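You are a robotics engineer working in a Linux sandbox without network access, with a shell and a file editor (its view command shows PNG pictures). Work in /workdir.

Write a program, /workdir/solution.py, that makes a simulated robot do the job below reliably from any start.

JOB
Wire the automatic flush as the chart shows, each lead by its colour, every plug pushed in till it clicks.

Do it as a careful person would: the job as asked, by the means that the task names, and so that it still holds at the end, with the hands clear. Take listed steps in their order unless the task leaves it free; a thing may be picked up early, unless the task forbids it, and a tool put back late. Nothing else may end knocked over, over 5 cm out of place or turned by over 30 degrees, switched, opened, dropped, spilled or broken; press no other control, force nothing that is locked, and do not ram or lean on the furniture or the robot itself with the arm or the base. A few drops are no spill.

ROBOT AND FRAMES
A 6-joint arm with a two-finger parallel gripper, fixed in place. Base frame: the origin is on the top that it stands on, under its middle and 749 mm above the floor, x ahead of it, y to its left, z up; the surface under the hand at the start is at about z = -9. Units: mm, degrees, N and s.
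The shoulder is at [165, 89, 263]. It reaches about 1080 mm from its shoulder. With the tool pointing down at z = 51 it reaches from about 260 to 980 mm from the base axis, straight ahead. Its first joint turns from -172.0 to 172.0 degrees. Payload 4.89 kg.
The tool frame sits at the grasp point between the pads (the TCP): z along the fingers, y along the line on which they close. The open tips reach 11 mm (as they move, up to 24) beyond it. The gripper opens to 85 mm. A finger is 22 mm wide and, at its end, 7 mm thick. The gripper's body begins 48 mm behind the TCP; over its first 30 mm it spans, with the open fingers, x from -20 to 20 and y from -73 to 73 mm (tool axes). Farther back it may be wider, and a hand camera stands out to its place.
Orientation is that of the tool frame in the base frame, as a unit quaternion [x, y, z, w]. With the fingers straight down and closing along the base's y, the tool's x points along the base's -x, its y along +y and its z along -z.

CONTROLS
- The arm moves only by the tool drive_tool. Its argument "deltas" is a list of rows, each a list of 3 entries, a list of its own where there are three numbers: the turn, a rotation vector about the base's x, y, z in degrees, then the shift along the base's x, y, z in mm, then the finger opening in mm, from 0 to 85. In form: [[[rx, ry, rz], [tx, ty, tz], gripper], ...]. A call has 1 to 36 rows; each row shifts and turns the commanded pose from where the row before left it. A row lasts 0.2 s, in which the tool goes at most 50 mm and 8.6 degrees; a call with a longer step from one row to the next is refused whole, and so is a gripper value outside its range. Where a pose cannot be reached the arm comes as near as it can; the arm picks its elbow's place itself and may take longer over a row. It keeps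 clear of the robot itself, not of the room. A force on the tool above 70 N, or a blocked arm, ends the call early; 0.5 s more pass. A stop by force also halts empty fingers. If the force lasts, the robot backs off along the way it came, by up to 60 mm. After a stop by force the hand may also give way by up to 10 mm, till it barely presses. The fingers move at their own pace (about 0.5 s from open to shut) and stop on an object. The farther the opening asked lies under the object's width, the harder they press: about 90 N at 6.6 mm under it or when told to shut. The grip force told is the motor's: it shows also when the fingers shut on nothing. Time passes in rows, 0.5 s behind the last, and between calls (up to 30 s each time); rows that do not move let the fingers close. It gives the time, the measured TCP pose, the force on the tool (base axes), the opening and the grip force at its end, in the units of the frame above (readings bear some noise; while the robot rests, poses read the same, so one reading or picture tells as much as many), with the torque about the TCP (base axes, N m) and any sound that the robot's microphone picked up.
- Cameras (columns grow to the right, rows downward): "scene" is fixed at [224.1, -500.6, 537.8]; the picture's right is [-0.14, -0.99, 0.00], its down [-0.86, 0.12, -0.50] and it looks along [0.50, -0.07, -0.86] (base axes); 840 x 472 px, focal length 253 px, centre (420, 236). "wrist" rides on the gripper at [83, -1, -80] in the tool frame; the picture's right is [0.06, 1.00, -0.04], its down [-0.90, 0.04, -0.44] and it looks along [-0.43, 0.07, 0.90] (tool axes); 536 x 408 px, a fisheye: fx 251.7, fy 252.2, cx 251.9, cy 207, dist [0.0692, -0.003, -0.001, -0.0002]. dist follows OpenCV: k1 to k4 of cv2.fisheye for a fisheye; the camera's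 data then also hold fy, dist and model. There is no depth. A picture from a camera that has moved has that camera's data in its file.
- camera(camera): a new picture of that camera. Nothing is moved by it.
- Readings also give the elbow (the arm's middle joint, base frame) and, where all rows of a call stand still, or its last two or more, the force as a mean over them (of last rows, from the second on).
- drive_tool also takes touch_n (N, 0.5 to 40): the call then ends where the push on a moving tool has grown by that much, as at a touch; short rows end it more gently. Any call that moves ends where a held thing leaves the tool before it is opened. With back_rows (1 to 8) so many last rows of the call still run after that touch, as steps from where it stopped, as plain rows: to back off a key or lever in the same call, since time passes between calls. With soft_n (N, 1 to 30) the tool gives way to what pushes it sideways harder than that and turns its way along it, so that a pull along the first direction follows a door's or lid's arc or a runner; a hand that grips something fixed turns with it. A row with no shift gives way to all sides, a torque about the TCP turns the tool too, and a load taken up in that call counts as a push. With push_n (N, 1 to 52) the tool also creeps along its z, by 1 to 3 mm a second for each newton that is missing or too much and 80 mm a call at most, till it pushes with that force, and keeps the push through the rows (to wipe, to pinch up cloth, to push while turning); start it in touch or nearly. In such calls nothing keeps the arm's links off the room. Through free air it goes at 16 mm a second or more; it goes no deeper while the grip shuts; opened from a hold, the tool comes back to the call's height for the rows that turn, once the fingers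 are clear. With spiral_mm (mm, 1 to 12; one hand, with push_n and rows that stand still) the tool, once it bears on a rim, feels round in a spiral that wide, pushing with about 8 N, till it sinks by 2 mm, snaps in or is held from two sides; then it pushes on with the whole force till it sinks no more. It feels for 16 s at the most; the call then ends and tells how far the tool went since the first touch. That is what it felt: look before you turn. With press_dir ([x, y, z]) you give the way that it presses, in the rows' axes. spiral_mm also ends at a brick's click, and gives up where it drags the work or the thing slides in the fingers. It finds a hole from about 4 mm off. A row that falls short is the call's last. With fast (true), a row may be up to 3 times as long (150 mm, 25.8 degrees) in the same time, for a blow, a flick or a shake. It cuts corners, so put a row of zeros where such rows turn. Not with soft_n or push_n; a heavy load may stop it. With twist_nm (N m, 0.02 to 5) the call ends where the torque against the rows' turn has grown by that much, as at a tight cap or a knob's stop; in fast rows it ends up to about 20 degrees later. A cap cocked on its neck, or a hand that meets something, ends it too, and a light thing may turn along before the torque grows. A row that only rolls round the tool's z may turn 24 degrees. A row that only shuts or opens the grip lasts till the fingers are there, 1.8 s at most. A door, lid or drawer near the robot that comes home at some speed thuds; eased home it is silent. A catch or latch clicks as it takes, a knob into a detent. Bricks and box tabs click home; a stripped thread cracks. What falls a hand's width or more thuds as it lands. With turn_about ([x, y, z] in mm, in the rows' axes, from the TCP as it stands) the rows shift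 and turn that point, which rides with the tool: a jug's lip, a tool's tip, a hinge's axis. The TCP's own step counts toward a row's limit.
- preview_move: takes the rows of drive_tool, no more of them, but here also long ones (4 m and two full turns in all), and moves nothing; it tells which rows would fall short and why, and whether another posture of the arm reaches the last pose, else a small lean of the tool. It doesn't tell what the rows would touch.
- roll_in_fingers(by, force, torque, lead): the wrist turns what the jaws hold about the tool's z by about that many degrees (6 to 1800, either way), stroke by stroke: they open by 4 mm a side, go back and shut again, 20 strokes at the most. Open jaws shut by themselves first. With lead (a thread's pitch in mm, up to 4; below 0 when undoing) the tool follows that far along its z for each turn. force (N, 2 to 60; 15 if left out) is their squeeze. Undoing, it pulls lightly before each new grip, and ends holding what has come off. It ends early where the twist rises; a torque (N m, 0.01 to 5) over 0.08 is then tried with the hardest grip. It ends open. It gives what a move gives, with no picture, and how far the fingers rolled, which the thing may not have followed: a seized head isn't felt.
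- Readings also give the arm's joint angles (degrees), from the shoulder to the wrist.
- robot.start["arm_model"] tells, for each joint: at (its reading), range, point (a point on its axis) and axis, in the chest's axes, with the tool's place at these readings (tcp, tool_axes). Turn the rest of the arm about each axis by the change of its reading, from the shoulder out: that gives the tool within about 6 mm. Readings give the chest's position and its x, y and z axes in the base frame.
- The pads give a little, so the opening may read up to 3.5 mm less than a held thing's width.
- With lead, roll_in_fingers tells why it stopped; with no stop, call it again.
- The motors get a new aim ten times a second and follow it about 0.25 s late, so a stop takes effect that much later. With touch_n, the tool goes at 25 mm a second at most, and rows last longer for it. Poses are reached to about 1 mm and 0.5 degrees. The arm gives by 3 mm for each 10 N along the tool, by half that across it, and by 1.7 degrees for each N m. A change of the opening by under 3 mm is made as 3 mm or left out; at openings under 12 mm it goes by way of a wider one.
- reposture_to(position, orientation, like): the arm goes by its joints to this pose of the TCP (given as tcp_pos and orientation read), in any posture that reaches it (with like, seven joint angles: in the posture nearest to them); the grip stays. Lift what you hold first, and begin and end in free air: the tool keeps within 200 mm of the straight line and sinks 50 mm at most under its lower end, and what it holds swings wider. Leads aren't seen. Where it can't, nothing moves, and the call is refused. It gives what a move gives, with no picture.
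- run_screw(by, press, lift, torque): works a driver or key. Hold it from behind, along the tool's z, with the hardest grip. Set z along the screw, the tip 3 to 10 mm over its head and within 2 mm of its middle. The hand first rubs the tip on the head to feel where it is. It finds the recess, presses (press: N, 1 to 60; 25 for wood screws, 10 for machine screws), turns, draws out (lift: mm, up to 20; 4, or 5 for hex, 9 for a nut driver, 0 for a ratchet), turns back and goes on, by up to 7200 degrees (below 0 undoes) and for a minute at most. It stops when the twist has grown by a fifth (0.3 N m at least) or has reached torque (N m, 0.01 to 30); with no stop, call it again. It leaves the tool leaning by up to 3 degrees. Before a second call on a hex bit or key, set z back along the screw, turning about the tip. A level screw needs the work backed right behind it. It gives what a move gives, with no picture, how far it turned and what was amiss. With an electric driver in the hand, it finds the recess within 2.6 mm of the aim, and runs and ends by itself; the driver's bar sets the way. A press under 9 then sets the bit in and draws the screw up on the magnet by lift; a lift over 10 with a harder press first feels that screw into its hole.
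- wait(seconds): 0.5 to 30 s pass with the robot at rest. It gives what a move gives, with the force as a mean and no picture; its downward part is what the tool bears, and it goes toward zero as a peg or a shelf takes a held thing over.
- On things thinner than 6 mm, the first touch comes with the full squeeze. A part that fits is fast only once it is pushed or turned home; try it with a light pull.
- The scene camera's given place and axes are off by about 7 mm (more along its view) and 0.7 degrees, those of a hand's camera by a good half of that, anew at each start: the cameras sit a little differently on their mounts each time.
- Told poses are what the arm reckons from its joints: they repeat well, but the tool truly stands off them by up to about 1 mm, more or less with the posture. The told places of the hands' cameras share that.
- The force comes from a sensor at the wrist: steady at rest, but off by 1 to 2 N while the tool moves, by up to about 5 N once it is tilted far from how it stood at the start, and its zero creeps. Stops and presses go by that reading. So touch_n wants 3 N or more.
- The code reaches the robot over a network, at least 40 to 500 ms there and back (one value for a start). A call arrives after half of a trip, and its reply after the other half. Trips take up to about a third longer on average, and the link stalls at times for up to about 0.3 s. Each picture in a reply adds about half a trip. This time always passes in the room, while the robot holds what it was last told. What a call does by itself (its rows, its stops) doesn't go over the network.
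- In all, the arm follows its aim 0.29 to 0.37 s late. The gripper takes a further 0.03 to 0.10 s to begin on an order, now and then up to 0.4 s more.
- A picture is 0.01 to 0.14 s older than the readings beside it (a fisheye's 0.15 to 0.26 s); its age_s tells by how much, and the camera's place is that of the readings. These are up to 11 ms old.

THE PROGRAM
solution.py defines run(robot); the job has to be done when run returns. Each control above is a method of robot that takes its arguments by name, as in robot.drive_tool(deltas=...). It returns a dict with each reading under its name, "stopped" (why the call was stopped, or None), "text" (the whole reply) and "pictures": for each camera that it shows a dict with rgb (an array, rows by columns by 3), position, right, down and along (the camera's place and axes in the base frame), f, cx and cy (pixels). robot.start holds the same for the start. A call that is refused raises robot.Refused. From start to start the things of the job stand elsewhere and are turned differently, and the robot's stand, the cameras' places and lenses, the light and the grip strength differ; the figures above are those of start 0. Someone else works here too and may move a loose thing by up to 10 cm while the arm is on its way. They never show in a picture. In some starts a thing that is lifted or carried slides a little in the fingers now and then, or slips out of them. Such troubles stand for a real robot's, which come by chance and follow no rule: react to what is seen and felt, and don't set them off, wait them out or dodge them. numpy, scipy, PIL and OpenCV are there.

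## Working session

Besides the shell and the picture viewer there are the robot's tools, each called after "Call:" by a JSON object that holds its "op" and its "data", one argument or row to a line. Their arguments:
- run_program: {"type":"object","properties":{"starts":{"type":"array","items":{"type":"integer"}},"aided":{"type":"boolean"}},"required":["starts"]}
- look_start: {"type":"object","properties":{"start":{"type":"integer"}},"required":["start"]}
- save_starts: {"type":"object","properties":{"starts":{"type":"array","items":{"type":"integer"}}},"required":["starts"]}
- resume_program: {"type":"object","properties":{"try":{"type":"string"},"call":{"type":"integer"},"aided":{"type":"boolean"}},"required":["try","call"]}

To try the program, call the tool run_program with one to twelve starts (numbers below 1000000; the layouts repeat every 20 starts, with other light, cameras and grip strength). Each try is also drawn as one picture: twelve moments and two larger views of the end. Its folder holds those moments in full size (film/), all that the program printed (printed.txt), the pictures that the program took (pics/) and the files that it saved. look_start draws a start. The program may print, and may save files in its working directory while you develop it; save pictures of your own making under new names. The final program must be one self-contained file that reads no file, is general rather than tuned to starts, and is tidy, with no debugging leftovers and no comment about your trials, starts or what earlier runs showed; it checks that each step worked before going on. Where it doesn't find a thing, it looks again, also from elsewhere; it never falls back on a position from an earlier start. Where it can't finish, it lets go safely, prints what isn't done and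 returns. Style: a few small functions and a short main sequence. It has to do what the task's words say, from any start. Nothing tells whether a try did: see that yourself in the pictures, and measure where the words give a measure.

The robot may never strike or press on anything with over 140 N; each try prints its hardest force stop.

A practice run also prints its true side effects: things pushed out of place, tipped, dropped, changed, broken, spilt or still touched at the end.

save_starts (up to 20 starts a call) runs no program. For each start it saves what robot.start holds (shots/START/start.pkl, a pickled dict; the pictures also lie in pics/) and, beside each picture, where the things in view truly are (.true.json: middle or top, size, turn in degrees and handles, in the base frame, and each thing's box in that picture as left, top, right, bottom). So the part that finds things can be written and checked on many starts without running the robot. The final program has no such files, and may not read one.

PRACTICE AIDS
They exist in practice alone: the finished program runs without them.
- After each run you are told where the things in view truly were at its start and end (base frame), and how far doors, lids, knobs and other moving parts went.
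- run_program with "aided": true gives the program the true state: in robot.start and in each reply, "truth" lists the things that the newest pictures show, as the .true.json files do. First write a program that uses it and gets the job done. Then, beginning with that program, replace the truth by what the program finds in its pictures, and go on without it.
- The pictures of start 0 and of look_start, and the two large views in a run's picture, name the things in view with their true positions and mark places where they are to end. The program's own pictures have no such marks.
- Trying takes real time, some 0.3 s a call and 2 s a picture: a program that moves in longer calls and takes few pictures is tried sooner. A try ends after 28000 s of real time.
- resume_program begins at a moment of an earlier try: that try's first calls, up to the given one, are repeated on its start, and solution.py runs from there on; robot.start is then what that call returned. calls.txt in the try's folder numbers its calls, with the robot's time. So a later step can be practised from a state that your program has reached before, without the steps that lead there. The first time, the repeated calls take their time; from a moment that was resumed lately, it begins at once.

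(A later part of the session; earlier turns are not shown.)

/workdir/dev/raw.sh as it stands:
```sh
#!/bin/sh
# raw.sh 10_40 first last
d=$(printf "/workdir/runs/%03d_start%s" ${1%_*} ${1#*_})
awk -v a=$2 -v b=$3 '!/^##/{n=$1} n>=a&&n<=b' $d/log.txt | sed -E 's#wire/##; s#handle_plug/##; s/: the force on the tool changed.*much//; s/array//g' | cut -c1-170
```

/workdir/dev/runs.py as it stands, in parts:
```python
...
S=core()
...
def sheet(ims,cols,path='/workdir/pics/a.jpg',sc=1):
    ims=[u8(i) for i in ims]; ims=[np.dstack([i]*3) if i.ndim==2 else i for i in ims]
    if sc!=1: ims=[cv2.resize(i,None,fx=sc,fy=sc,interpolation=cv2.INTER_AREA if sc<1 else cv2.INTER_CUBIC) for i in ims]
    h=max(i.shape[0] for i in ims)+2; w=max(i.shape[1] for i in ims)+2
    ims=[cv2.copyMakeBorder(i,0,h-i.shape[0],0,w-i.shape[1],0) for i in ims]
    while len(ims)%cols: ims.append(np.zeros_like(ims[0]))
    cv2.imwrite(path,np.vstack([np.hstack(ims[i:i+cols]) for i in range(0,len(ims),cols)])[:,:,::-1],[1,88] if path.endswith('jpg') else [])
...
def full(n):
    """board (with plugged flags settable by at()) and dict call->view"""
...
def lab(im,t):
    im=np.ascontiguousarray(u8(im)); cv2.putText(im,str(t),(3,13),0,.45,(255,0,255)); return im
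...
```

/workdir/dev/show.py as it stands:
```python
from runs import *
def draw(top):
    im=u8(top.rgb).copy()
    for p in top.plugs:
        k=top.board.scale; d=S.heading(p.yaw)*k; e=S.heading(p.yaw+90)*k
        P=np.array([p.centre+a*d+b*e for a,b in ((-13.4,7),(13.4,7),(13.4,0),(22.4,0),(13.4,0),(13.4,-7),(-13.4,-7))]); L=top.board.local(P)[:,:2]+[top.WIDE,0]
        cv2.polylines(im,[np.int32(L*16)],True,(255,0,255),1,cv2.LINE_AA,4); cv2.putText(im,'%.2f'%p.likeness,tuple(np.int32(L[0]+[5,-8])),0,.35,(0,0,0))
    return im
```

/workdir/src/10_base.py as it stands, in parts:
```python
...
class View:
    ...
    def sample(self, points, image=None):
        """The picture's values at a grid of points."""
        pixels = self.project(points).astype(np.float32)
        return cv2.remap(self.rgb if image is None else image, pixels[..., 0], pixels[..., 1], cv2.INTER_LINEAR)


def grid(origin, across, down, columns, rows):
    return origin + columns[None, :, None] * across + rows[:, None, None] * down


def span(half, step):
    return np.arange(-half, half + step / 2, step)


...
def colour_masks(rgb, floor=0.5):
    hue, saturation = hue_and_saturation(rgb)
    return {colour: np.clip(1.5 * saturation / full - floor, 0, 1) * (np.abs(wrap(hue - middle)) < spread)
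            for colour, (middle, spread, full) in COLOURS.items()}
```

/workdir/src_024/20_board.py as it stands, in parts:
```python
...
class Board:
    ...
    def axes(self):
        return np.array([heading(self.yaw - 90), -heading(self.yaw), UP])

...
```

Call:
{"op": "run_program", "data": {
  "starts": [123,131,121,122,124,125,128,132,134,136,137,138]
}}

```text
start 123: the program ran to its end; ended at 748 s after 358 calls; force stops 0; side effects: none; picture: runs/027_start123/film.png
truly, at the start (base frame, mm): yellow lead middle [81.0, -628.0, 1.0]; yellow plug middle [142.0, -498.0, 5.0], turned -60.0 degrees; yellow plug middle [244.0, -602.0, 5.0], turned -92.0 degrees; red lead middle [93.0, -313.0, 1.0]; red plug middle [73.0, -465.0, 5.0], turned 16.0 degrees; red plug middle [123.0, -443.0, 5.0], turned -8.0 degrees; green lead middle [336.0, -315.0, 1.0]; green plug middle [303.0, -406.0, 5.0], turned -15.0 degrees; green plug middle [294.0, -478.0, 5.0], turned 135.0 degrees; blue lead middle [294.0, -774.0, 1.0]; blue plug middle [257.0, -633.0, 5.0], turned -162.0 degrees; blue plug middle [351.0, -634.0, 5.0], turned -10.0 degrees; wiring chart middle [594.0, -476.0, 127.0], turned -87.0 degrees
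truly, at the end (base frame, mm): yellow lead middle [235.0, -410.0, 18.0]; yellow plug middle [377.0, -338.0, 47.0], turned -90.0 degrees; yellow plug middle [364.0, -473.0, 47.0], turned -86.0 degrees; red lead middle [302.0, -319.0, 28.0]; red plug middle [393.0, -189.0, 47.0], turned -95.0 degrees; red plug middle [360.0, -519.0, 47.0], turned -98.0 degrees; green lead middle [310.0, -768.0, 22.0]; green plug middle [355.0, -565.0, 47.0], turned 86.0 degrees; green plug middle [322.0, -895.0, 47.0], turned 85.0 degrees; blue lead middle [301.0, -650.0, 21.0]; blue plug middle [336.0, -746.0, 47.0], turned 72.0 degrees; blue plug middle [350.0, -611.0, 48.0], turned 166.0 degrees; carton of fuses middle [464.0, -1081.0, 20.0], turned -111.0 degrees

start 131: the program ran to its end; ended at 722 s after 350 calls; force stops 0; side effects: none; picture: runs/027_start131/film.png
truly, at the start (base frame, mm): yellow lead middle [379.0, -286.0, -4.0]; yellow plug middle [491.0, -326.0, -1.0], turned 106.0 degrees; yellow plug middle [530.0, -275.0, -1.0], turned 104.0 degrees; red lead middle [651.0, -133.0, -5.0]; red plug middle [497.0, -155.0, -1.0], turned 100.0 degrees; red plug middle [542.0, -221.0, -1.0], turned 121.0 degrees; green lead middle [811.0, -309.0, -5.0]; green plug middle [720.0, -238.0, -1.0], turned 103.0 degrees; green plug middle [634.0, -340.0, -1.0], turned 87.0 degrees; blue lead middle [259.0, -266.0, -5.0]; blue plug middle [385.0, -330.0, -1.0], turned -67.0 degrees; blue plug middle [343.0, -364.0, -1.0], turned 55.0 degrees; carton of fuses middle [7.0, -646.0, 51.0], turned 179.0 degrees; wiring chart middle [571.0, -659.0, 129.0], turned 177.0 degrees
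truly, at the end (base frame, mm): yellow lead middle [660.0, -283.0, 14.0]; yellow plug middle [596.0, -408.0, 42.0], turned -8.0 degrees; yellow plug middle [729.0, -409.0, 42.0], turned -6.0 degrees; red lead middle [740.0, -328.0, 23.0]; red plug middle [880.0, -411.0, 42.0], turned 180.0 degrees; red plug middle [549.0, -407.0, 42.0], turned 160.0 degrees; green lead middle [336.0, -324.0, 12.0]; green plug middle [170.0, -403.0, 42.0], turned 178.0 degrees; green plug middle [500.0, -407.0, 42.0], turned 177.0 degrees; blue lead middle [381.0, -279.0, 20.0]; blue plug middle [319.0, -404.0, 42.0], turned -180.0 degrees; blue plug middle [453.0, -406.0, 43.0], turned 172.0 degrees; carton of fuses middle [7.0, -646.0, 51.0], turned 179.0 degrees

start 121: the program ran to its end; ended at 822 s after 394 calls; force stops 0; side effects: none; picture: runs/027_start121/film.png
truly, at the start (base frame, mm): yellow lead middle [420.0, -315.0, -5.0]; yellow plug middle [538.0, -238.0, -1.0], turned -68.0 degrees; yellow plug middle [577.0, -334.0, -1.0], turned 87.0 degrees; red lead middle [751.0, -110.0, -5.0]; red plug middle [589.0, -82.0, -1.0], turned 81.0 degrees; red plug middle [635.0, -170.0, -1.0], turned -84.0 degrees; green lead middle [791.0, -230.0, -5.0]; green plug middle [677.0, -225.0, -1.0], turned 148.0 degrees; green plug middle [643.0, -290.0, -1.0], turned 96.0 degrees; blue lead middle [341.0, -181.0, -5.0]; blue plug middle [505.0, -179.0, -1.0], turned 115.0 degrees; blue plug middle [430.0, -186.0, -1.0], turned -68.0 degrees
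truly, at the end (base frame, mm): yellow lead middle [665.0, -201.0, 11.0]; yellow plug middle [768.0, -323.0, 40.0], turned -164.0 degrees; yellow plug middle [632.0, -338.0, 40.0], turned -174.0 degrees; red lead middle [762.0, -243.0, 16.0]; red plug middle [917.0, -307.0, 40.0], turned -172.0 degrees; red plug middle [587.0, -342.0, 40.0], turned 68.0 degrees; green lead middle [368.0, -253.0, 12.0]; green plug middle [211.0, -381.0, 40.0], turned -175.0 degrees; green plug middle [541.0, -347.0, 40.0], turned 156.0 degrees; blue lead middle [412.0, -234.0, 14.0]; blue plug middle [360.0, -366.0, 40.0], turned 7.0 degrees; blue plug middle [496.0, -351.0, 41.0], turned 39.0 degrees; carton of fuses middle [113.0, -597.0, 13.0], turned 180.0 degrees

start 122: the program ran to its end; ended at 686 s after 336 calls; force stops 0; side effects: none; picture: runs/027_start122/film.png
truly, at the start (base frame, mm): yellow lead middle [235.0, -647.0, -1.0]; yellow plug middle [144.0, -533.0, 3.0], turned 28.0 degrees; yellow plug middle [191.0, -508.0, 3.0], turned -152.0 degrees; red lead middle [139.0, -309.0, -1.0]; red plug middle [63.0, -445.0, 3.0], turned -25.0 degrees; red plug middle [176.0, -455.0, 3.0], turned 178.0 degrees; green lead middle [292.0, -369.0, -1.0]; green plug middle [283.0, -477.0, 3.0], turned -20.0 degrees; green plug middle [256.0, -533.0, 3.0], turned 161.0 degrees; blue lead middle [220.0, -723.0, 0.0]; blue plug middle [220.0, -599.0, 3.0], turned -25.0 degrees; blue plug middle [283.0, -573.0, 3.0], turned -31.0 degrees; wiring chart middle [591.0, -455.0, 139.0], turned -98.0 degrees
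truly, at the end (base frame, mm): yellow lead middle [307.0, -351.0, 16.0]; yellow plug middle [362.0, -346.0, 47.0], turned -98.0 degrees; yellow plug middle [350.0, -477.0, 46.0], turned -66.0 degrees; red lead middle [277.0, -328.0, 27.0]; red plug middle [346.0, -526.0, 46.0], turned -115.0 degrees; green lead middle [213.0, -735.0, 23.0]; green plug middle [312.0, -904.0, 47.0], turned 85.0 degrees; green plug middle [341.0, -575.0, 46.0], turned -100.0 degrees; blue lead middle [195.0, -698.0, 17.0]; blue plug middle [337.0, -624.0, 46.0], turned -91.0 degrees; blue plug middle [325.0, -755.0, 46.0], turned -88.0 degrees; carton of fuses middle [478.0, -1067.0, 17.0], turned -27.0 degrees

start 124: the program ran to its end; ended at 749 s after 383 calls; force stops 0; side effects: none; picture: runs/027_start124/film.png
truly, at the start (base frame, mm): yellow lead middle [448.0, 148.0, -2.0]; yellow plug middle [552.0, 171.0, 1.0], turned 83.0 degrees; yellow plug middle [601.0, 203.0, 1.0], turned 94.0 degrees; red lead middle [586.0, 334.0, -4.0]; red plug middle [440.0, 268.0, 1.0], turned 120.0 degrees; red plug middle [503.0, 232.0, 1.0], turned 138.0 degrees; green lead middle [687.0, 247.0, -4.0]; green plug middle [656.0, 107.0, 1.0], turned -9.0 degrees; green plug middle [676.0, 102.0, 1.0], turned 167.0 degrees; blue lead middle [371.0, -83.0, -4.0]; blue plug middle [463.0, 14.0, 1.0], turned 135.0 degrees; blue plug middle [495.0, 8.0, 1.0], turned -43.0 degrees
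truly, at the end (base frame, mm): yellow lead middle [667.0, 244.0, 18.0]; yellow plug middle [707.0, 111.0, 46.0], turned -134.0 degrees; yellow plug middle [806.0, 193.0, 46.0], turned -137.0 degrees; red lead middle [767.0, 265.0, 27.0]; red plug middle [920.0, 290.0, 46.0], turned -140.0 degrees; red plug middle [668.0, 78.0, 46.0], turned -142.0 degrees; green lead middle [428.0, 21.0, 24.0]; green plug middle [629.0, 45.0, 46.0], turned -136.0 degrees; green plug middle [378.0, -168.0, 46.0], turned 37.0 degrees; blue lead middle [445.0, 53.0, 16.0]; blue plug middle [492.0, -71.0, 46.0], turned -145.0 degrees; blue plug middle [590.0, 12.0, 46.0], turned -139.0 degrees; carton of fuses middle [426.0, -485.0, 16.0], turned -140.0 degrees

start 125: the program ran to its end; ended at 830 s after 364 calls; force stops 0; side effects: none; picture: runs/027_start125/film.png
truly, at the start (base frame, mm): yellow lead middle [172.0, -681.0, 2.0]; yellow plug middle [182.0, -536.0, 6.0], turned -7.0 degrees; yellow plug middle [259.0, -561.0, 6.0], turned 151.0 degrees; red lead middle [169.0, -233.0, 2.0]; red plug middle [148.0, -356.0, 6.0], turned -155.0 degrees; red plug middle [250.0, -380.0, 6.0], turned -156.0 degrees; green lead middle [316.0, -335.0, 2.0]; green plug middle [283.0, -421.0, 6.0], turned -160.0 degrees; green plug middle [285.0, -509.0, 6.0], turned 163.0 degrees; blue lead middle [335.0, -841.0, 3.0]; blue plug middle [334.0, -691.0, 6.0], turned -61.0 degrees; blue plug middle [332.0, -719.0, 6.0], turned 18.0 degrees
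truly, at the end (base frame, mm): yellow lead middle [235.0, -453.0, 20.0]; red plug middle [365.0, -536.0, 48.0], turned 65.0 degrees; green lead middle [249.0, -745.0, 20.0]; green plug middle [357.0, -914.0, 48.0], turned 85.0 degrees; green plug middle [364.0, -583.0, 47.0], turned -96.0 degrees; blue lead middle [328.0, -679.0, 23.0]; blue plug middle [363.0, -629.0, 48.0], turned -91.0 degrees; blue plug middle [360.0, -765.0, 48.0], turned 90.0 degrees; carton of fuses middle [576.0, -1025.0, 22.0], turned -23.0 degrees

start 128: the program ran to its end; ended at 778 s after 329 calls; force stops 0; side effects: none; picture: runs/027_start128/film.png
truly, at the start (base frame, mm): yellow lead middle [381.0, -259.0, -4.0]; yellow plug middle [520.0, -212.0, 0.0], turned 98.0 degrees; yellow plug middle [528.0, -265.0, -1.0], turned 98.0 degrees; red lead middle [730.0, -152.0, -5.0]; red plug middle [650.0, -35.0, 0.0], turned 51.0 degrees; red plug middle [597.0, -78.0, 0.0], turned 66.0 degrees; green lead middle [815.0, -282.0, -5.0]; green plug middle [677.0, -226.0, 0.0], turned -107.0 degrees; green plug middle [669.0, -289.0, 0.0], turned 87.0 degrees; blue lead middle [317.0, -291.0, -2.0]; blue plug middle [421.0, -185.0, -1.0], turned 131.0 degrees; blue plug middle [478.0, -314.0, -1.0], turned 84.0 degrees
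truly, at the end (base frame, mm): yellow lead middle [615.0, -257.0, 15.0]; yellow plug middle [758.0, -349.0, 44.0], turned -176.0 degrees; yellow plug middle [629.0, -354.0, 44.0], turned -152.0 degrees; red lead middle [733.0, -274.0, 24.0]; red plug middle [908.0, -342.0, 44.0], turned 3.0 degrees; red plug middle [579.0, -356.0, 44.0], turned -177.0 degrees; green lead middle [367.0, -305.0, 17.0]; green plug middle [199.0, -372.0, 44.0], turned -179.0 degrees; green plug middle [528.0, -358.0, 44.0], turned 172.0 degrees; blue lead middle [449.0, -252.0, 17.0]; blue plug middle [349.0, -366.0, 45.0], turned 2.0 degrees; blue plug middle [477.0, -360.0, 44.0], turned -1.0 degrees; carton of fuses middle [44.0, -563.0, 15.0], turned 168.0 degrees

start 132: the program ran to its end; ended at 919 s after 439 calls; force stops 0; side effects: none; picture: runs/027_start132/film.png
truly, at the start (base frame, mm): 
truly, at the end (base frame, mm):

start 134: the program ran to its end; ended at 1286 s after 480 calls; force stops 0; side effects: none; picture: runs/027_start134/film.png
truly, at the start (base frame, mm): yellow lead middle [454.0, -210.0, -7.0]; yellow plug middle [600.0, -229.0, -2.0], turned -116.0 degrees; yellow plug middle [570.0, -309.0, -2.0], turned 57.0 degrees; red lead middle [877.0, -90.0, -7.0]; red plug middle [728.0, -111.0, -2.0], turned 101.0 degrees; red plug middle [752.0, -143.0, -2.0], turned 108.0 degrees; green lead middle [806.0, -243.0, -6.0]; green plug middle [659.0, -207.0, -2.0], turned -105.0 degrees; green plug middle [684.0, -267.0, -2.0], turned 130.0 degrees; blue lead middle [293.0, -309.0, -7.0]; blue plug middle [420.0, -219.0, -2.0], turned -78.0 degrees; blue plug middle [440.0, -334.0, -2.0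], turned 126.0 degrees; wiring chart middle [536.0, -585.0, 123.0], turned -178.0 degrees
truly, at the end (base frame, mm): yellow lead middle [638.0, -302.0, 31.0]; yellow plug middle [629.0, -347.0, 41.0], turned -40.0 degrees; yellow plug middle [759.0, -346.0, 42.0], turned 1.0 degrees; red lead middle [752.0, -258.0, 12.0]; red plug middle [909.0, -342.0, 42.0], turned 179.0 degrees; red plug middle [579.0, -349.0, 42.0], turned -178.0 degrees; green lead middle [392.0, -284.0, 14.0]; green plug middle [199.0, -357.0, 42.0], turned 7.0 degrees; green plug middle [529.0, -350.0, 41.0], turned 171.0 degrees; blue lead middle [372.0, -302.0, 15.0]; blue plug middle [479.0, -351.0, 43.0], turned 177.0 degrees; blue plug middle [349.0, -354.0, 42.0], turned 5.0 degrees; carton of fuses middle [53.0, -581.0, 71.0], turned 100.0 degrees

start 136: the program ran to its end; ended at 998 s after 431 calls; force stops 0; side effects: none; picture: runs/027_start136/film.png
truly, at the start (base frame, mm): yellow lead middle [390.0, -184.0, -4.0]; yellow plug middle [516.0, -118.0, 0.0], turned -81.0 degrees; yellow plug middle [546.0, -207.0, 0.0], turned 89.0 degrees; red lead middle [745.0, -57.0, -2.0]; red plug middle [653.0, -120.0, 0.0], turned -33.0 degrees; red plug middle [612.0, -140.0, 0.0], turned 145.0 degrees; green lead middle [783.0, -182.0, -4.0]; green plug middle [627.0, -209.0, 0.0], turned -58.0 degrees; green plug middle [712.0, -326.0, 0.0], turned 135.0 degrees; blue lead middle [426.0, -309.0, -4.0]; blue plug middle [536.0, -253.0, 0.0], turned -88.0 degrees; blue plug middle [593.0, -317.0, 0.0], turned -89.0 degrees
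truly, at the end (base frame, mm): yellow lead middle [603.0, -264.0, 23.0]; yellow plug middle [755.0, -354.0, 43.0], turned -172.0 degrees; yellow plug middle [623.0, -355.0, 44.0], turned -154.0 degrees; red lead middle [773.0, -288.0, 24.0]; red plug middle [906.0, -355.0, 44.0], turned 180.0 degrees; red plug middle [575.0, -355.0, 44.0], turned 8.0 degrees; green lead middle [369.0, -244.0, 16.0]; green plug middle [196.0, -357.0, 43.0], turned 178.0 degrees; green plug middle [527.0, -355.0, 43.0], turned 24.0 degrees; blue lead middle [366.0, -275.0, 17.0]; blue plug middle [478.0, -356.0, 43.0], turned -124.0 degrees; blue plug middle [346.0, -356.0, 44.0], turned 178.0 degrees; carton of fuses middle [12.0, -528.0, 68.0], turned -19.0 degrees

start 137: the program ran to its end; ended at 696 s after 342 calls; force stops 0; side effects: none; picture: runs/027_start137/film.png
truly, at the start (base frame, mm): yellow lead middle [401.0, -284.0, -7.0]; yellow plug middle [542.0, -248.0, -3.0], turned -86.0 degrees; yellow plug middle [545.0, -300.0, -3.0], turned 93.0 degrees; red lead middle [898.0, -183.0, -7.0]; red plug middle [786.0, -126.0, -3.0], turned -128.0 degrees; red plug middle [743.0, -212.0, -3.0], turned 96.0 degrees; green lead middle [836.0, -270.0, -7.0]; green plug middle [682.0, -216.0, -3.0], turned -109.0 degrees; green plug middle [719.0, -276.0, -3.0], turned -120.0 degrees; blue lead middle [285.0, -200.0, -6.0]; blue plug middle [441.0, -214.0, -3.0], turned 73.0 degrees; blue plug middle [389.0, -278.0, -3.0], turned 102.0 degrees; wiring chart middle [464.0, -586.0, 128.0], turned -175.0 degrees
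truly, at the end (base frame, mm): yellow lead middle [626.0, -272.0, 13.0]; yellow plug middle [628.0, -346.0, 39.0], turned -179.0 degrees; yellow plug middle [763.0, -345.0, 39.0], turned 179.0 degrees; red lead middle [747.0, -233.0, 14.0]; red plug middle [581.0, -346.0, 39.0], turned 1.0 degrees; green lead middle [370.0, -234.0, 15.0]; green plug middle [203.0, -348.0, 39.0], turned 174.0 degrees; green plug middle [535.0, -346.0, 39.0], turned 13.0 degrees; blue lead middle [417.0, -212.0, 13.0]; blue plug middle [488.0, -347.0, 39.0], turned -178.0 degrees; blue plug middle [353.0, -347.0, 40.0], turned 1.0 degrees; carton of fuses middle [23.0, -502.0, 14.0], turned -113.0 degrees; wiring chart middle [464.0, -586.0, 128.0], turned -175.0 degrees

start 138: the program ran to its end; ended at 938 s after 364 calls; force stops 0; side effects: none; picture: runs/027_start138/film.png
truly, at the start (base frame, mm): yellow lead middle [241.0, -200.0, 4.0]; yellow plug middle [370.0, -180.0, 5.0], turned -113.0 degrees; yellow plug middle [385.0, -216.0, 5.0], turned -112.0 degrees; red lead middle [708.0, -268.0, 3.0]; red plug middle [572.0, -192.0, 5.0], turned 43.0 degrees; red plug middle [609.0, -208.0, 6.0], turned 47.0 degrees; green lead middle [632.0, -348.0, 2.0]; green plug middle [477.0, -358.0, 5.0], turned -57.0 degrees; green plug middle [520.0, -425.0, 5.0], turned 96.0 degrees; blue lead middle [282.0, -237.0, 3.0]; blue plug middle [406.0, -308.0, 5.0], turned 34.0 degrees; blue plug middle [384.0, -333.0, 5.0], turned 63.0 degrees
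truly, at the end (base frame, mm): yellow lead middle [551.0, -374.0, 26.0]; yellow plug middle [687.0, -478.0, 47.0], turned 175.0 degrees; yellow plug middle [552.0, -465.0, 47.0], turned 175.0 degrees; red lead middle [676.0, -396.0, 32.0]; red plug middle [506.0, -460.0, 47.0], turned 178.0 degrees; red plug middle [837.0, -493.0, 47.0], turned 174.0 degrees; green lead middle [319.0, -329.0, 24.0]; green plug middle [130.0, -422.0, 47.0], turned 170.0 degrees; green plug middle [461.0, -456.0, 47.0], turned 5.0 degrees; blue lead middle [382.0, -314.0, 19.0]; blue plug middle [415.0, -451.0, 47.0], turned -68.0 degrees; blue plug middle [280.0, -437.0, 47.0], turned -9.0 degrees; carton of fuses middle [-32.0, -664.0, 72.0], turned 128.0 degrees; wiring chart middle [353.0, -682.0, 136.0], turned -180.0 degrees
```

```bash
cd /workdir && python dev/sm.py -q 27 | cut -c1-330; grep -h "rms" runs/027_*/log.txt
```

```text
== 27_121
53 green -84 58 -90 130 green 0 7 False 0 e 0 to 4 w13.3 x
72 yellow -15 21 82 119 yellow 14 0 False 0 e 140 to 1 w26.0 w25.7 w25.7 x
243 green -89 129 11 123 green 0 0 False 0 e 0 to 7 w13.3 x
262 green -42 167 -2 129 green 0 0 False 90 e 90 to 7 w3.2 x
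340 blue 149 119 88 130 blue 0 0 True 0 e 0 to 5 w13.3 n-1.25 OK(44N -0.2,1.0 28.3>15.1 p7) 
394  0:-4.0/1.05 1:-0.5/1.2 2:-0.5/1.2 3:-0.5/1.25 4:0.0/1.26 5:-1.0/1.25 6:0.0/0.96 7:0.0/1.25 ## All eight plugs have clicked home.
== 27_122
82 blue 97 140 52 131 blue 0 0 False 0 e 0 to 5 w14.4 x
268 red -59 323 -120 132 red 0 0 False 65 e 65 to 0 [272 take 17.3  8: touch a] w2.4 x
336  0:-4.0/1.04 1:-0.5/1.27 2:-0.5/1.26 3:0.0/1.27 4:-0.5/1.27 5:-0.5/1.3 6:1.0/0.92 7:-0.5/1.24 ## All eight plugs have clicked home.
== 27_123
56 blue 91 8 84 116 blue 14 0 False 0 e 140 to 6 w26.0 w26.0 w25.6 [66 lay_down 0.0  1: the held thing left the tool; the comm] x
106 green -11 10 -71 120 green 25 0 False 50 e 50 to 7 w2.1 x
293 red 22 325 -86 131 red 0 0 False 0 e 7 to 0 w13.2 x
358  0:-4.0/1.11 1:-0.5/1.23 2:0.0/1.23 3:0.0/1.26 4:0.0/1.26 5:-0.5/1.23 6:-0.5/1.05 7:-0.5/1.26 ## All eight plugs have clicked home.
== 27_124
56 green -44 26 -52 128 green 25 0 False 40 e 40 to 4 w2.8 x
133 blue 150 72 97 132 blue 0 0 False 0 e 7 to 5 w14.8 x
208 blue 171 98 95 132 blue 0 0 False 0 e 0 to 5 w14.8 x
283 blue 62  169 106 130 blue 0 0 False 0 e 7 to 6 w14.4 x
302 blue 33 128 110 131 blue 0 0 True 0 e 0 to 6 w14.4 n-1.0 OK(41N -0.3,0.0 33.6>19.9 p7) 
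383  0:-4.0/1.0 1:-0.5/1.26 2:-0.5/1.25 3:-0.5/1.27 4:0.0/1.28 5:0.0/1.29 6:1.0/1.04 7:-0.5/1.26 ## All eight plugs have clicked home.
== 27_125
53 blue 130 40 110 123 blue 0 14 False 0 e 13 to 5 w12.7 x
72 blue 153 40 116 129 blue 12 14 False 0 e 0 to 5 w13.2 x
172 blue 161 157 -108 131 blue 0 0 False 0 e 7 to 6 w13.2 x
271 red -176 130 -64 129 red 0 0 False 40 e 40 to 0 w2.7 x
364  0:-4.0/1.08 1:-1.0/1.19 2:0.0/1.22 3:-0.5/1.26 4:0.0/1.24 5:-0.5/1.28 6:1.5/0.92 7:0.0/1.19 ## All eight plugs have clicked home.
== 27_128
53 blue 72 59 81 130 blue 0 7 False 0 e 0 to 6 w14.8 x
101 green -52 273 -124 131 green 0 0 False 40 e 40 to 7 w2.8 x
329  0:-4.0/1.08 1:-1.0/1.23 2:-1.0/1.25 3:-0.5/1.29 4:-0.5/1.27 5:-0.5/1.27 6:1.0/0.91 7:-0.5/1.26 ## All eight plugs have clicked home.
== 27_131
56 blue 180 53 55 127 blue 25 0 False 0 e 0 to 5 w13.7 x
103 green -164 250 -152 131 green 0 0 False 0 e 0 to 7 w14.0 x
231 blue 93 180 110 130 blue 0 0 False 0 e 13 to 5 w13.7 [240 lay_down 13.7  5: touch a] x
350  0:-4.0/1.0 1:-1.5/1.19 2:-1.0/1.24 3:-0.5/1.24 4:-1.0/1.27 5:-1.0/1.28 6:-0.5/0.94 7:0.0/1.28 ## All eight plugs have clicked home.
== 27_132
56 blue 102  27 92 128 blue 14 0 False 0 e 140 to 5 w27.2 w26.4 w26.4 x
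106 green -10 58 -1 127 green 0 0 False 110 e 110 to 7 w3.2 x
236 blue 209 147 -167 129 blue 0 0 False 0 e 13 to 6 w13.6 x
255 blue 152 135 -175 129 blue 0 0 False 0 e 7 to 6 w13.2 x
274 blue 99 169 165 129 blue 0 0 True 0 e 0 to 6 w13.2 n-4.0 miss(16N 0.2,-0.3 28.3>28.2) miss(20N -0.2,3.6 26.5>26.0) miss(24N -0.1,-2.8 28.4>28.3) miss(24N 3.2,-0.4 28.2>28.1) miss(22N -2.6,0.2 28.4>28.3) miss(21N 0.2,4.7 26.8>26.3) x
439  0:-4.0/1.09 1:-0.5/1.22 2:-0.5/1.22 3:0.0/1.24 4:-0.5/1.26 5:0.0/1.25 6:-1.0/0.98 7:-1.0/1.13 ## All eight plugs have clicked home.
== 27_134
53 blue 113  31 124 129 blue 12 14 False 0 e 7 to 6 w13.9 x
72 yellow -18 52 56 127 yellow 25 0 False 0 e 0 to 1 w14.3 x
119 green -70 177 -58 130 green 0 0 False 40 e 40 to 7 w2.5 x
138 green -70 183 -102 130 green 0 0 False 45 e 45 to 7 w2.5 x
212 yellow 126 152 -110 123 yellow 0 0 False 110 e 110 to 1 w1.9 [219 lay_down 1.9  1: touch a] [221 lay_down 1.9  5: touch a] x
231 yellow 131 138 -87 126 yellow 0 0 False 0 e 130 to 1 w13.9 x
278 blue 21 127 161 128 blue 0 0 False 0 e 13 to 6 w13.9 x
351 blue 60 139 174 129 blue 0 0 False 0 e 0 to 6 w14.3 x
397 blue 30 130 109 121 blue 0 0 False 0 e 13 to 5 w14.3 [404 lay_down 14.3  2: touch a] x
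416 blue 27 158 112 131 blue 0 0 False 0 e 13 to 5 w14.3 x
480  0:-4.0/1.14 1:-1.5/1.2 2:-0.5/1.27 3:-0.5/1.29 4:0.0/1.27 5:-0.5/1.28 6:-1.0/0.98 7:0.0/1.25 ## All eight plugs have clicked home.
== 27_136
53 green -159  40 -45 129 green 25 0 False 0 e 0 to 4 w13.9 x
72 blue -43 51 89 130 blue 0 14 False 0 e 0 to 6 w13.5 x
171 green -66 159 -30 130 green 0 0 False 0 e 13 to 7 w13.9 x
223 blue -33 132 97 131 blue 0 0 True 0 e 0 to 6 w13.9 [230 carry 13.9  5: touch a] x
244 blue -6 119 43 131 blue 0 0 False 0 e 13 to 5 w13.9 [251 lay_down 13.9  2: touch a] [257 let_go 71.0  1: touch a] [261 let_go 85.1  2: touch a] x
322 blue  1 167 43 122 blue 0 0 False 90 e 90 to 5 w3.3 x
367 blue -45 145 74 112 blue 0 0 False 120 e 120 to 6 w3.3 x
431  0:-4.0/1.03 1:-0.5/1.17 2:0.0/1.19 3:-0.5/1.26 4:0.5/1.28 5:-1.0/1.28 6:-1.0/1.02 7:0.0/1.25 ## All eight plugs have clicked home.
== 27_137
59 yellow 12 58 93 131 yellow 0 7 False 0 e 0 to 1 w13.2 x
244 blue  4 127 114 131 blue 0 0 False 80 e 80 to 6 w3.1 x
342  0:-3.5/1.15 1:-0.5/1.23 2:0.0/1.25 3:-0.5/1.27 4:-0.5/1.27 5:0.0/1.3 6:-0.5/1.09 7:-0.5/1.25 ## All eight plugs have clicked home.
== 27_138
53 green -32 49 -76 131 green 0 14 False 0 e 0 to 4 w12.9 x
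153 green 15 101 18 109 green 0 0 False 0 e 7 to 7 w13.5 x
200 yellow 146 177 111 130 yellow 0 0 False 40 e 40 to 2 [204 take 16.8  9: touch a] w2.1 x
272 red -86 283 -131 110 red 0 0 False 0 e 13 to 3 w13.5 x
364  0:-4.0/1.14 1:-0.5/1.22 2:0.0/1.22 3:-0.5/1.26 4:0.0/1.26 5:-0.5/1.29 6:0.0/1.05 7:0.0/1.25 ## All eight plugs have clicked home.
## mount [ 1.4   1.35  3.86  0.25 -0.35 -0.11] rms 0.11 [3. 6. 5. 4. 4. 5. 6. 3.] 0.14
## mount [-1.38  3.37  7.24 -0.11  0.07  0.44] rms 0.19 [3. 6. 5. 4. 4. 5. 6. 3.] 0.18
## mount [-2.48 -1.09  2.46 -0.43 -0.12 -0.12] rms 0.12 [3. 6. 5. 4. 4. 5. 6. 3.] 0.13
## mount [-3.5   2.01  0.09  0.36 -0.1   0.24] rms 0.17 [3. 6. 6. 4. 4. 6. 6. 3.] 0.18
## mount [-4.04  2.43  4.25  0.04 -0.39  0.32] rms 0.2 [3. 6. 5. 4. 4. 5. 6. 3.] 0.18
## mount [-0.05  0.06  2.54 -0.44 -0.1   0.26] rms 0.1 [3. 6. 6. 5. 4. 5. 6. 3.] 0.1
## mount [ 5.72  8.16 -5.86  0.05  0.03 -0.27] rms 0.19 [3. 6. 6. 4. 4. 6. 6. 3.] 0.21
## mount [-7.38  0.7   7.22 -0.17 -0.46  0.04] rms 0.13 [3. 5. 5. 4. 4. 5. 6. 3.] 0.14
## mount [-1.15 -0.25 -3.05 -0.32  0.12 -0.08] rms 0.15 [3. 6. 6. 5. 4. 5. 6. 3.] 0.15
## mount [ 1.95 -1.91  2.45 -0.04 -0.33 -0.1 ] rms 0.13 [3. 6. 5. 4. 4. 5. 6. 3.] 0.15
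## mount [-4.3   1.44 -1.52 -0.32  0.01  0.24] rms 0.2 [3. 6. 5. 4. 4. 5. 6. 3.] 0.21
## mount [ 4.16  0.18 -1.38  0.27 -0.12  0.07] rms 0.23 [3. 6. 6. 4. 4. 6. 6. 3.] 0.27
```

```bash
cd /workdir && python dev/sm.py 27_123 27_132 | cut -c1-250; dev/raw.sh 27_123 57 70 | cut -c1-220; cat runs/027_start132/printed.txt
```

```text
== 27_123
56 blue 91 8 84 116 blue 14 0 False 0 e 140 to 6 w26.0 w26.0 w25.6 [66 lay_down 0.0  1: the held thing left the tool; the comm] x
76 green -129  80 -99 131 green 0 0 True 0 e 0 to 4 w13.2 n-1.25 OK(22N -0.4,-0.6 27.0>20.4) 
106 green -11 10 -71 120 green 25 0 False 50 e 50 to 7 w2.1 x
125 green -50 121 -27 130 green 0 0 True 0 e 0 to 7 w13.2 n-1.5 OK(22N 0.1,-0.4 27.5>20.7) 
154 yellow 71 117 4 129 yellow 0 0 True 0 e 0 to 2 w13.2 n-2.0 OK(22N -0.5,-0.4 26.3>19.9) 
182 yellow -118 226 73 130 yellow 0 0 True 0 e 0 to 1 w13.7 n-0.25 OK(14N 0.1,-0.3 30.4>22.3) 
209 blue 173 124 125 131 blue 0 0 True 0 e 0 to 5 w13.2 n-0.25 OK(13N -0.8,-0.3 28.1>21.9) 
236 blue -2 232 154 131 blue 0 0 True 0 e 0 to 6 w13.2 n-0.5 OK(12N -0.7,-1.0 30.6>21.9) 
265 red -59 259 -81 132 red 0 0 True 0 e 0 to 3 w13.2 n-1.0 OK(19N -0.4,-0.7 27.5>20.5) 
293 red 22 325 -86 131 red 0 0 False 0 e 7 to 0 w13.2 x
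312 red 21 216 -75 131 red 0 0 True 0 e 0 to 0 w13.2 n-0.5 OK(17N -0.1,-0.1 27.4>22.0) 
358  0:-4.0/1.11 1:-0.5/1.23 2:0.0/1.23 3:0.0/1.26 4:0.0/1.26 5:-0.5/1.23 6:-0.5/1.05 7:-0.5/1.26 ## All eight plugs have clicked home.
== 27_132
56 blue 102  27 92 128 blue 14 0 False 0 e 140 to 5 w27.2 w26.4 w26.4 x
77 green -36 77 -110 129 green 0 0 True 0 e 0 to 4 w13.6 n-0.75 OK(14N -0.3,-0.3 31.1>21.8) 
106 green -10 58 -1 127 green 0 0 False 110 e 110 to 7 w3.2 x
125 green -76 106 7 128 green 0 0 True 0 e 0 to 7 w13.6 n-2.0 OK(14N -0.1,-0.4 29.8>20.0) 
153 yellow 13 96 94 131 yellow 0 0 True 0 e 0 to 1 w13.6 n-1.0 OK(13N 0.4,-0.6 30.4>21.4) 
182 yellow -55 209 126 130 yellow 0 0 True 0 e 0 to 2 w13.6 n-0.5 OK(9N 0.1,0.1 30.6>21.6) 
209 blue 148 122 72 131 blue 0 0 True 0 e 0 to 5 w13.2 n-1.0 OK(9N -0.1,-1.1 30.2>20.7) 
236 blue 209 147 -167 129 blue 0 0 False 0 e 13 to 6 w13.6 x
255 blue 152 135 -175 129 blue 0 0 False 0 e 7 to 6 w13.2 x
274 blue 99 169 165 129 blue 0 0 True 0 e 0 to 6 w13.2 n-4.0 miss(16N 0.2,-0.3 28.3>28.2) miss(20N -0.2,3.6 26.5>26.0) miss(24N -0.1,-2.8 28.4>28.3) miss(24N 3.2,-0.4 28.2>28.1) miss(22N -2.6,0.2 28.4>28.3) miss(21N 0.2,4.7 26.8>26.3) x
340 blue 67 138 17 130 blue 0 0 True 0 e 0 to 6 w13.6 n-2.0 OK(7N -0.1,-0.5 25.6>20.2) 
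366 red 11 198 -57 131 red 0 0 True 0 e 0 to 3 w13.6 n-0.5 OK(14N -0.1,-0.2 27.2>21.7) 
393 red 70 222 -62 131 red 0 0 True 0 e 0 to 0 w13.6 n-2.0 OK(11N 0.3,-0.3 27.5>20.6) 
439  0:-4.0/1.09 1:-0.5/1.22 2:-0.5/1.22 3:0.0/1.24 4:-0.5/1.26 5:0.0/1.25 6:-1.0/0.98 7:-1.0/1.13 ## All eight plugs have clicked home.
57 take/move 80.5 [338.0, -630.9, 148.8] q7 -70.4 F [0.0, -0.2, 0.3] T  g 0 w 34.4  
58 take/move 81.7 [338.2, -631.4, 97.9] q7 -70.5 F [-0.1, 0.0, 0.8] T  g 0 w 34.4  
59 take/move 84.5 [338.4, -631.5, 48.4] q7 -70.5 F [0.4, -0.1, 1.1] T  g 0 w 34.4  
60 take/move 87.1 [338.3, -630.5, 28.8] q7 -69.7 F [0.1, -0.4, 1.4] T  g 1 w 34.4  
61 take/grip/shift 89.0 [338.5, -630.2, 29.6] q7 -69.7 F [-0.47, -1.13, 2.93] T  g 9 w 26.0  
62 take/grip/shift 90.2 [338.4, -630.2, 29.6] q7 -69.7 F [-0.29, -0.22, 3.45] T  g 22 w 26.0  
63 take/grip/shift 91.4 [338.4, -630.0, 29.6] q7 -69.7 F [-0.41, 0.12, 3.65] T  g 80 w 25.6  
64 lay_down/move 94.7 [338.3, -629.4, 87.1] q7 -69.7 F [0.0, -0.2, 0.2] T  g 80 w 25.6  
65 lay_down/move 100.8 [219.2, -687.3, 87.5] q7 -80.7 F [0.3, 0.4, 0.3] T  g 80 w 25.6  
66 lay_down/move 102.2 [219.6, -687.4, 66.5] q7 -80.7 F [0.1, 0.0, 1.0] T  g 71 w 0.0 stopped in row 1: the held thing left the tool; the commande 
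67 let_go/grip/shift 103.5 [219.6, -687.2, 66.5] q7 -80.7 F [0.23, -0.42, 0.77] T  g 0 w 22.9  
68 let_go/shift 106.3 [219.6, -687.3, 116.3] q7 -80.7 F [0.0, -0.3, 0.3] T  g 0 w 22.9  
69 let_go/grip/shift 107.5 [219.6, -687.3, 116.3] q7 -80.7 F [0.06, -0.28, 0.06] T  g 0 w 69.9  
70 let_go/shift 115.6 [219.3, -687.2, 298.1] q7 -80.7 F [0.2, -0.6, -0.1] T  g 0 w 69.9  
## RESULT blue False 00000000 115.6
```

View /workdir/runs/027_start132/film.png

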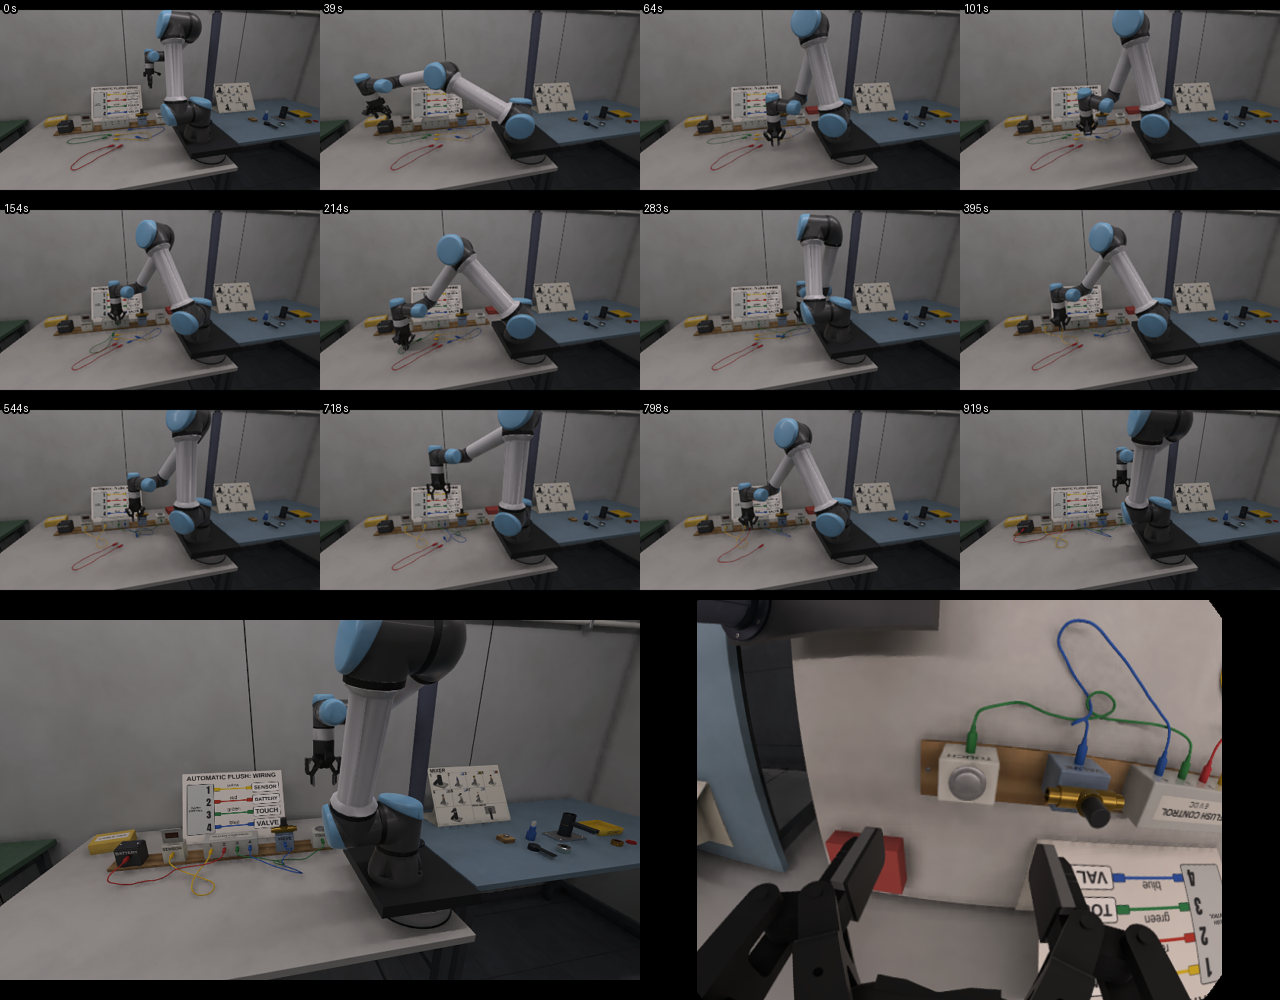

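```bash
cd /workdir && cat dev/tv.py; grep -n "standing_out" runs/027_start123/log.txt | grep PIC; ls runs/027_start123/pics | tail -12; ls dev
```

```text
from show import *
# tv.py run:call[r] ...   r = raw picture
ims=[];C={}
for a in sys.argv[1:]:
    n,k=a.split(':'); 
    if n not in C: C[n]=full(n)
    b,V=C[n]; raw=k.endswith('r'); k=int(k.rstrip('r')); k=max(x for x in V if x<=k); v=V[k]; setst(b,v)
    if raw: ims.append(lab(cv2.resize(v.rgb,None,fx=1.0,fy=1.0),f'{n}:{k}'))
    else:
        t=S.Tabletop(v,b); im=draw(t); px=lambda p: tuple(np.int32(b.local(p)[:2]+[560,0]))
        for p in t.plugs:
            for q,_,_ in t.follow_cord(p): cv2.circle(im,px(q),0,(255,255,255))
        ims.append(lab(im[:408,120:1000],f'{n}:{k}'))
sheet(ims,3 if all(a.endswith('r') for a in sys.argv[1:]) else 2)
408:336 PIC 45 wire/check_sockets/standing_out/look_from/look
412:339 PIC 46 wire/check_sockets/standing_out/look_from/look
416:342 PIC 47 wire/check_sockets/standing_out/look_from/look
420:345 PIC 48 wire/check_sockets/standing_out/look_from/look
424:348 PIC 49 wire/check_sockets/standing_out/look_from/look
428:351 PIC 50 wire/check_sockets/standing_out/look_from/look
432:354 PIC 51 wire/check_sockets/standing_out/look_from/look
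436:357 PIC 52 wire/check_sockets/standing_out/look_from/look
390_wrist.json
390_wrist.png
393_wrist.json
393_wrist.png
396_wrist.json
396_wrist.png
399_wrist.json
399_wrist.png
402_wrist.json
402_wrist.png
405_wrist.json
405_wrist.png
cal7.pkl
cam.py
charts.pkl
crop.py
ed.py
inhand.pkl
inhand.py
lg.sh
mkres.py
mont.py
prof.py
prof2.py
raw.sh
runs.py
show.py
sm.py
t1.py
t10.py
t11.py
t12.py
t13.py
t14.py
t15.py
t16.py
t17.py
t18.py
t19.py
t2.py
t20.py
t21.py
t22.py
t23.py
t24.py
t3.py
t4.py
t5.py
t6.py
t7.py
t8.py
t9.py
tv.py
```

```bash
cd /workdir/dev && cat show.py runs.py | head -80; cat > t25.py <<'E'
from show import *
ims=[]
for n in ['27_123','27_132','27_137','27_125']:
    b,V=full(n); ks=sorted(V)[-8:]
    for i in (0,6):
        v=V[ks[i]]; s=b.sockets[i]
        pts=S.grid(s.position+0.6*7*S.UP+15*b.axes[1],b.axes[0],b.axes[1],S.span(30,0.2),S.span(40,0.2))
        rgb=v.sample(pts); m=S.colour_masks(rgb)[s.colour]
        ims+= [lab(rgb,f'{n} {i}'),lab(np.repeat(m[...,None],3,2).astype(np.float32),'mask')]
sheet(ims,8)
E
python t25.py
```

```text
from runs import *
def draw(top):
    im=u8(top.rgb).copy()
    for p in top.plugs:
        k=top.board.scale; d=S.heading(p.yaw)*k; e=S.heading(p.yaw+90)*k
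        P=np.array([p.centre+a*d+b*e for a,b in ((-13.4,7),(13.4,7),(13.4,0),(22.4,0),(13.4,0),(13.4,-7),(-13.4,-7))]); L=top.board.local(P)[:,:2]+[top.WIDE,0]
        cv2.polylines(im,[np.int32(L*16)],True,(255,0,255),1,cv2.LINE_AA,4); cv2.putText(im,'%.2f'%p.likeness,tuple(np.int32(L[0]+[5,-8])),0,.35,(0,0,0))
    return im
import sys,glob,pickle,cv2,numpy as np,types
from scipy.spatial.transform import Rotation
np.set_printoptions(precision=2,suppress=True,linewidth=200,legacy='1.25')
def core():
    m=types.ModuleType('core'); sys.modules['core']=m
    for f in sorted(glob.glob('/workdir/src/[0-9]*.py')): exec(compile(open(f).read(),f,'exec'),m.__dict__)
    return m
S=core()
def folder(n): a,b=str(n).split("_"); return f"/workdir/runs/{int(a):03d}_start{b}"
def views(n,err=None):
    d=folder(n); recs=pickle.load(open(d+'/views.pkl','rb'))
    files=[f for f in sorted(glob.glob(d+'/pics/*.png'),key=lambda f:int(f.split('/')[-1].split('_')[0])) if not f.split('/')[-1].startswith('000')]
    assert len(files)==len(recs),(len(files),len(recs))
    out=[]
    for r,f in zip(recs,files):
        p=dict(r['pic']); p['rgb']=cv2.imread(f)[:,:,::-1].copy()
        v=S.View(p,Rotation.from_quat(r['state']['orientation']),np.zeros(6) if err is None else np.array(err)) if r['cam']=='wrist' else types.SimpleNamespace(picture=p)
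        v.rec=r; v.file=f; out.append(v)
    return out
def u8(x): return np.clip(x*200,0,255).astype(np.uint8) if x.dtype!=np.uint8 else x
def sheet(ims,cols,path='/workdir/pics/a.jpg',sc=1):
    ims=[u8(i) for i in ims]; ims=[np.dstack([i]*3) if i.ndim==2 else i for i in ims]
    if sc!=1: ims=[cv2.resize(i,None,fx=sc,fy=sc,interpolation=cv2.INTER_AREA if sc<1 else cv2.INTER_CUBIC) for i in ims]
    h=max(i.shape[0] for i in ims)+2; w=max(i.shape[1] for i in ims)+2
    ims=[cv2.copyMakeBorder(i,0,h-i.shape[0],0,w-i.shape[1],0) for i in ims]
    while len(ims)%cols: ims.append(np.zeros_like(ims[0]))
    cv2.imwrite(path,np.vstack([np.hstack(ims[i:i+cols]) for i in range(0,len(ims),cols)])[:,:,::-1],[1,88] if path.endswith('jpg') else [])
def board(n): return S.Board(**pickle.load(open(folder(n)+'/board.pkl','rb')))
def batch(k): return [f"{k}_{d.split('start')[1]}" for d in sorted(glob.glob(f'/workdir/runs/{k:03d}_*'))]
def full(n):
    """board (with plugged flags settable by at()) and dict call->view"""
    d=pickle.load(open(folder(n)+'/board.pkl','rb')); m=d.pop('mount'); d['sockets']=tuple(S.Socket(**s) for s in d['sockets'])
    b=S.Board(**d); V={v.rec['n']:v for v in views(n,m)}
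    st='0'*8;k=0
    for l in open(folder(n)+'/log.txt'):
        if l.startswith('## RESULT'): st=l.split()[4]
        elif l[0].isdigit() and int(l.split()[0]) in V: V[int(l.split()[0])].st=st
    return b,V
def setst(b,v):
    for s,c in zip(b.sockets,v.st): s.plugged=c=='1'
def lab(im,t):
    im=np.ascontiguousarray(u8(im)); cv2.putText(im,str(t),(3,13),0,.45,(255,0,255)); return im
def truths(b,v,name='plug'):
    return [(t['name'],b.local(np.array(t['centre'])).round(),t.get('tilt')) for t in v.rec['truth'] or [] if name in t['name']]
```

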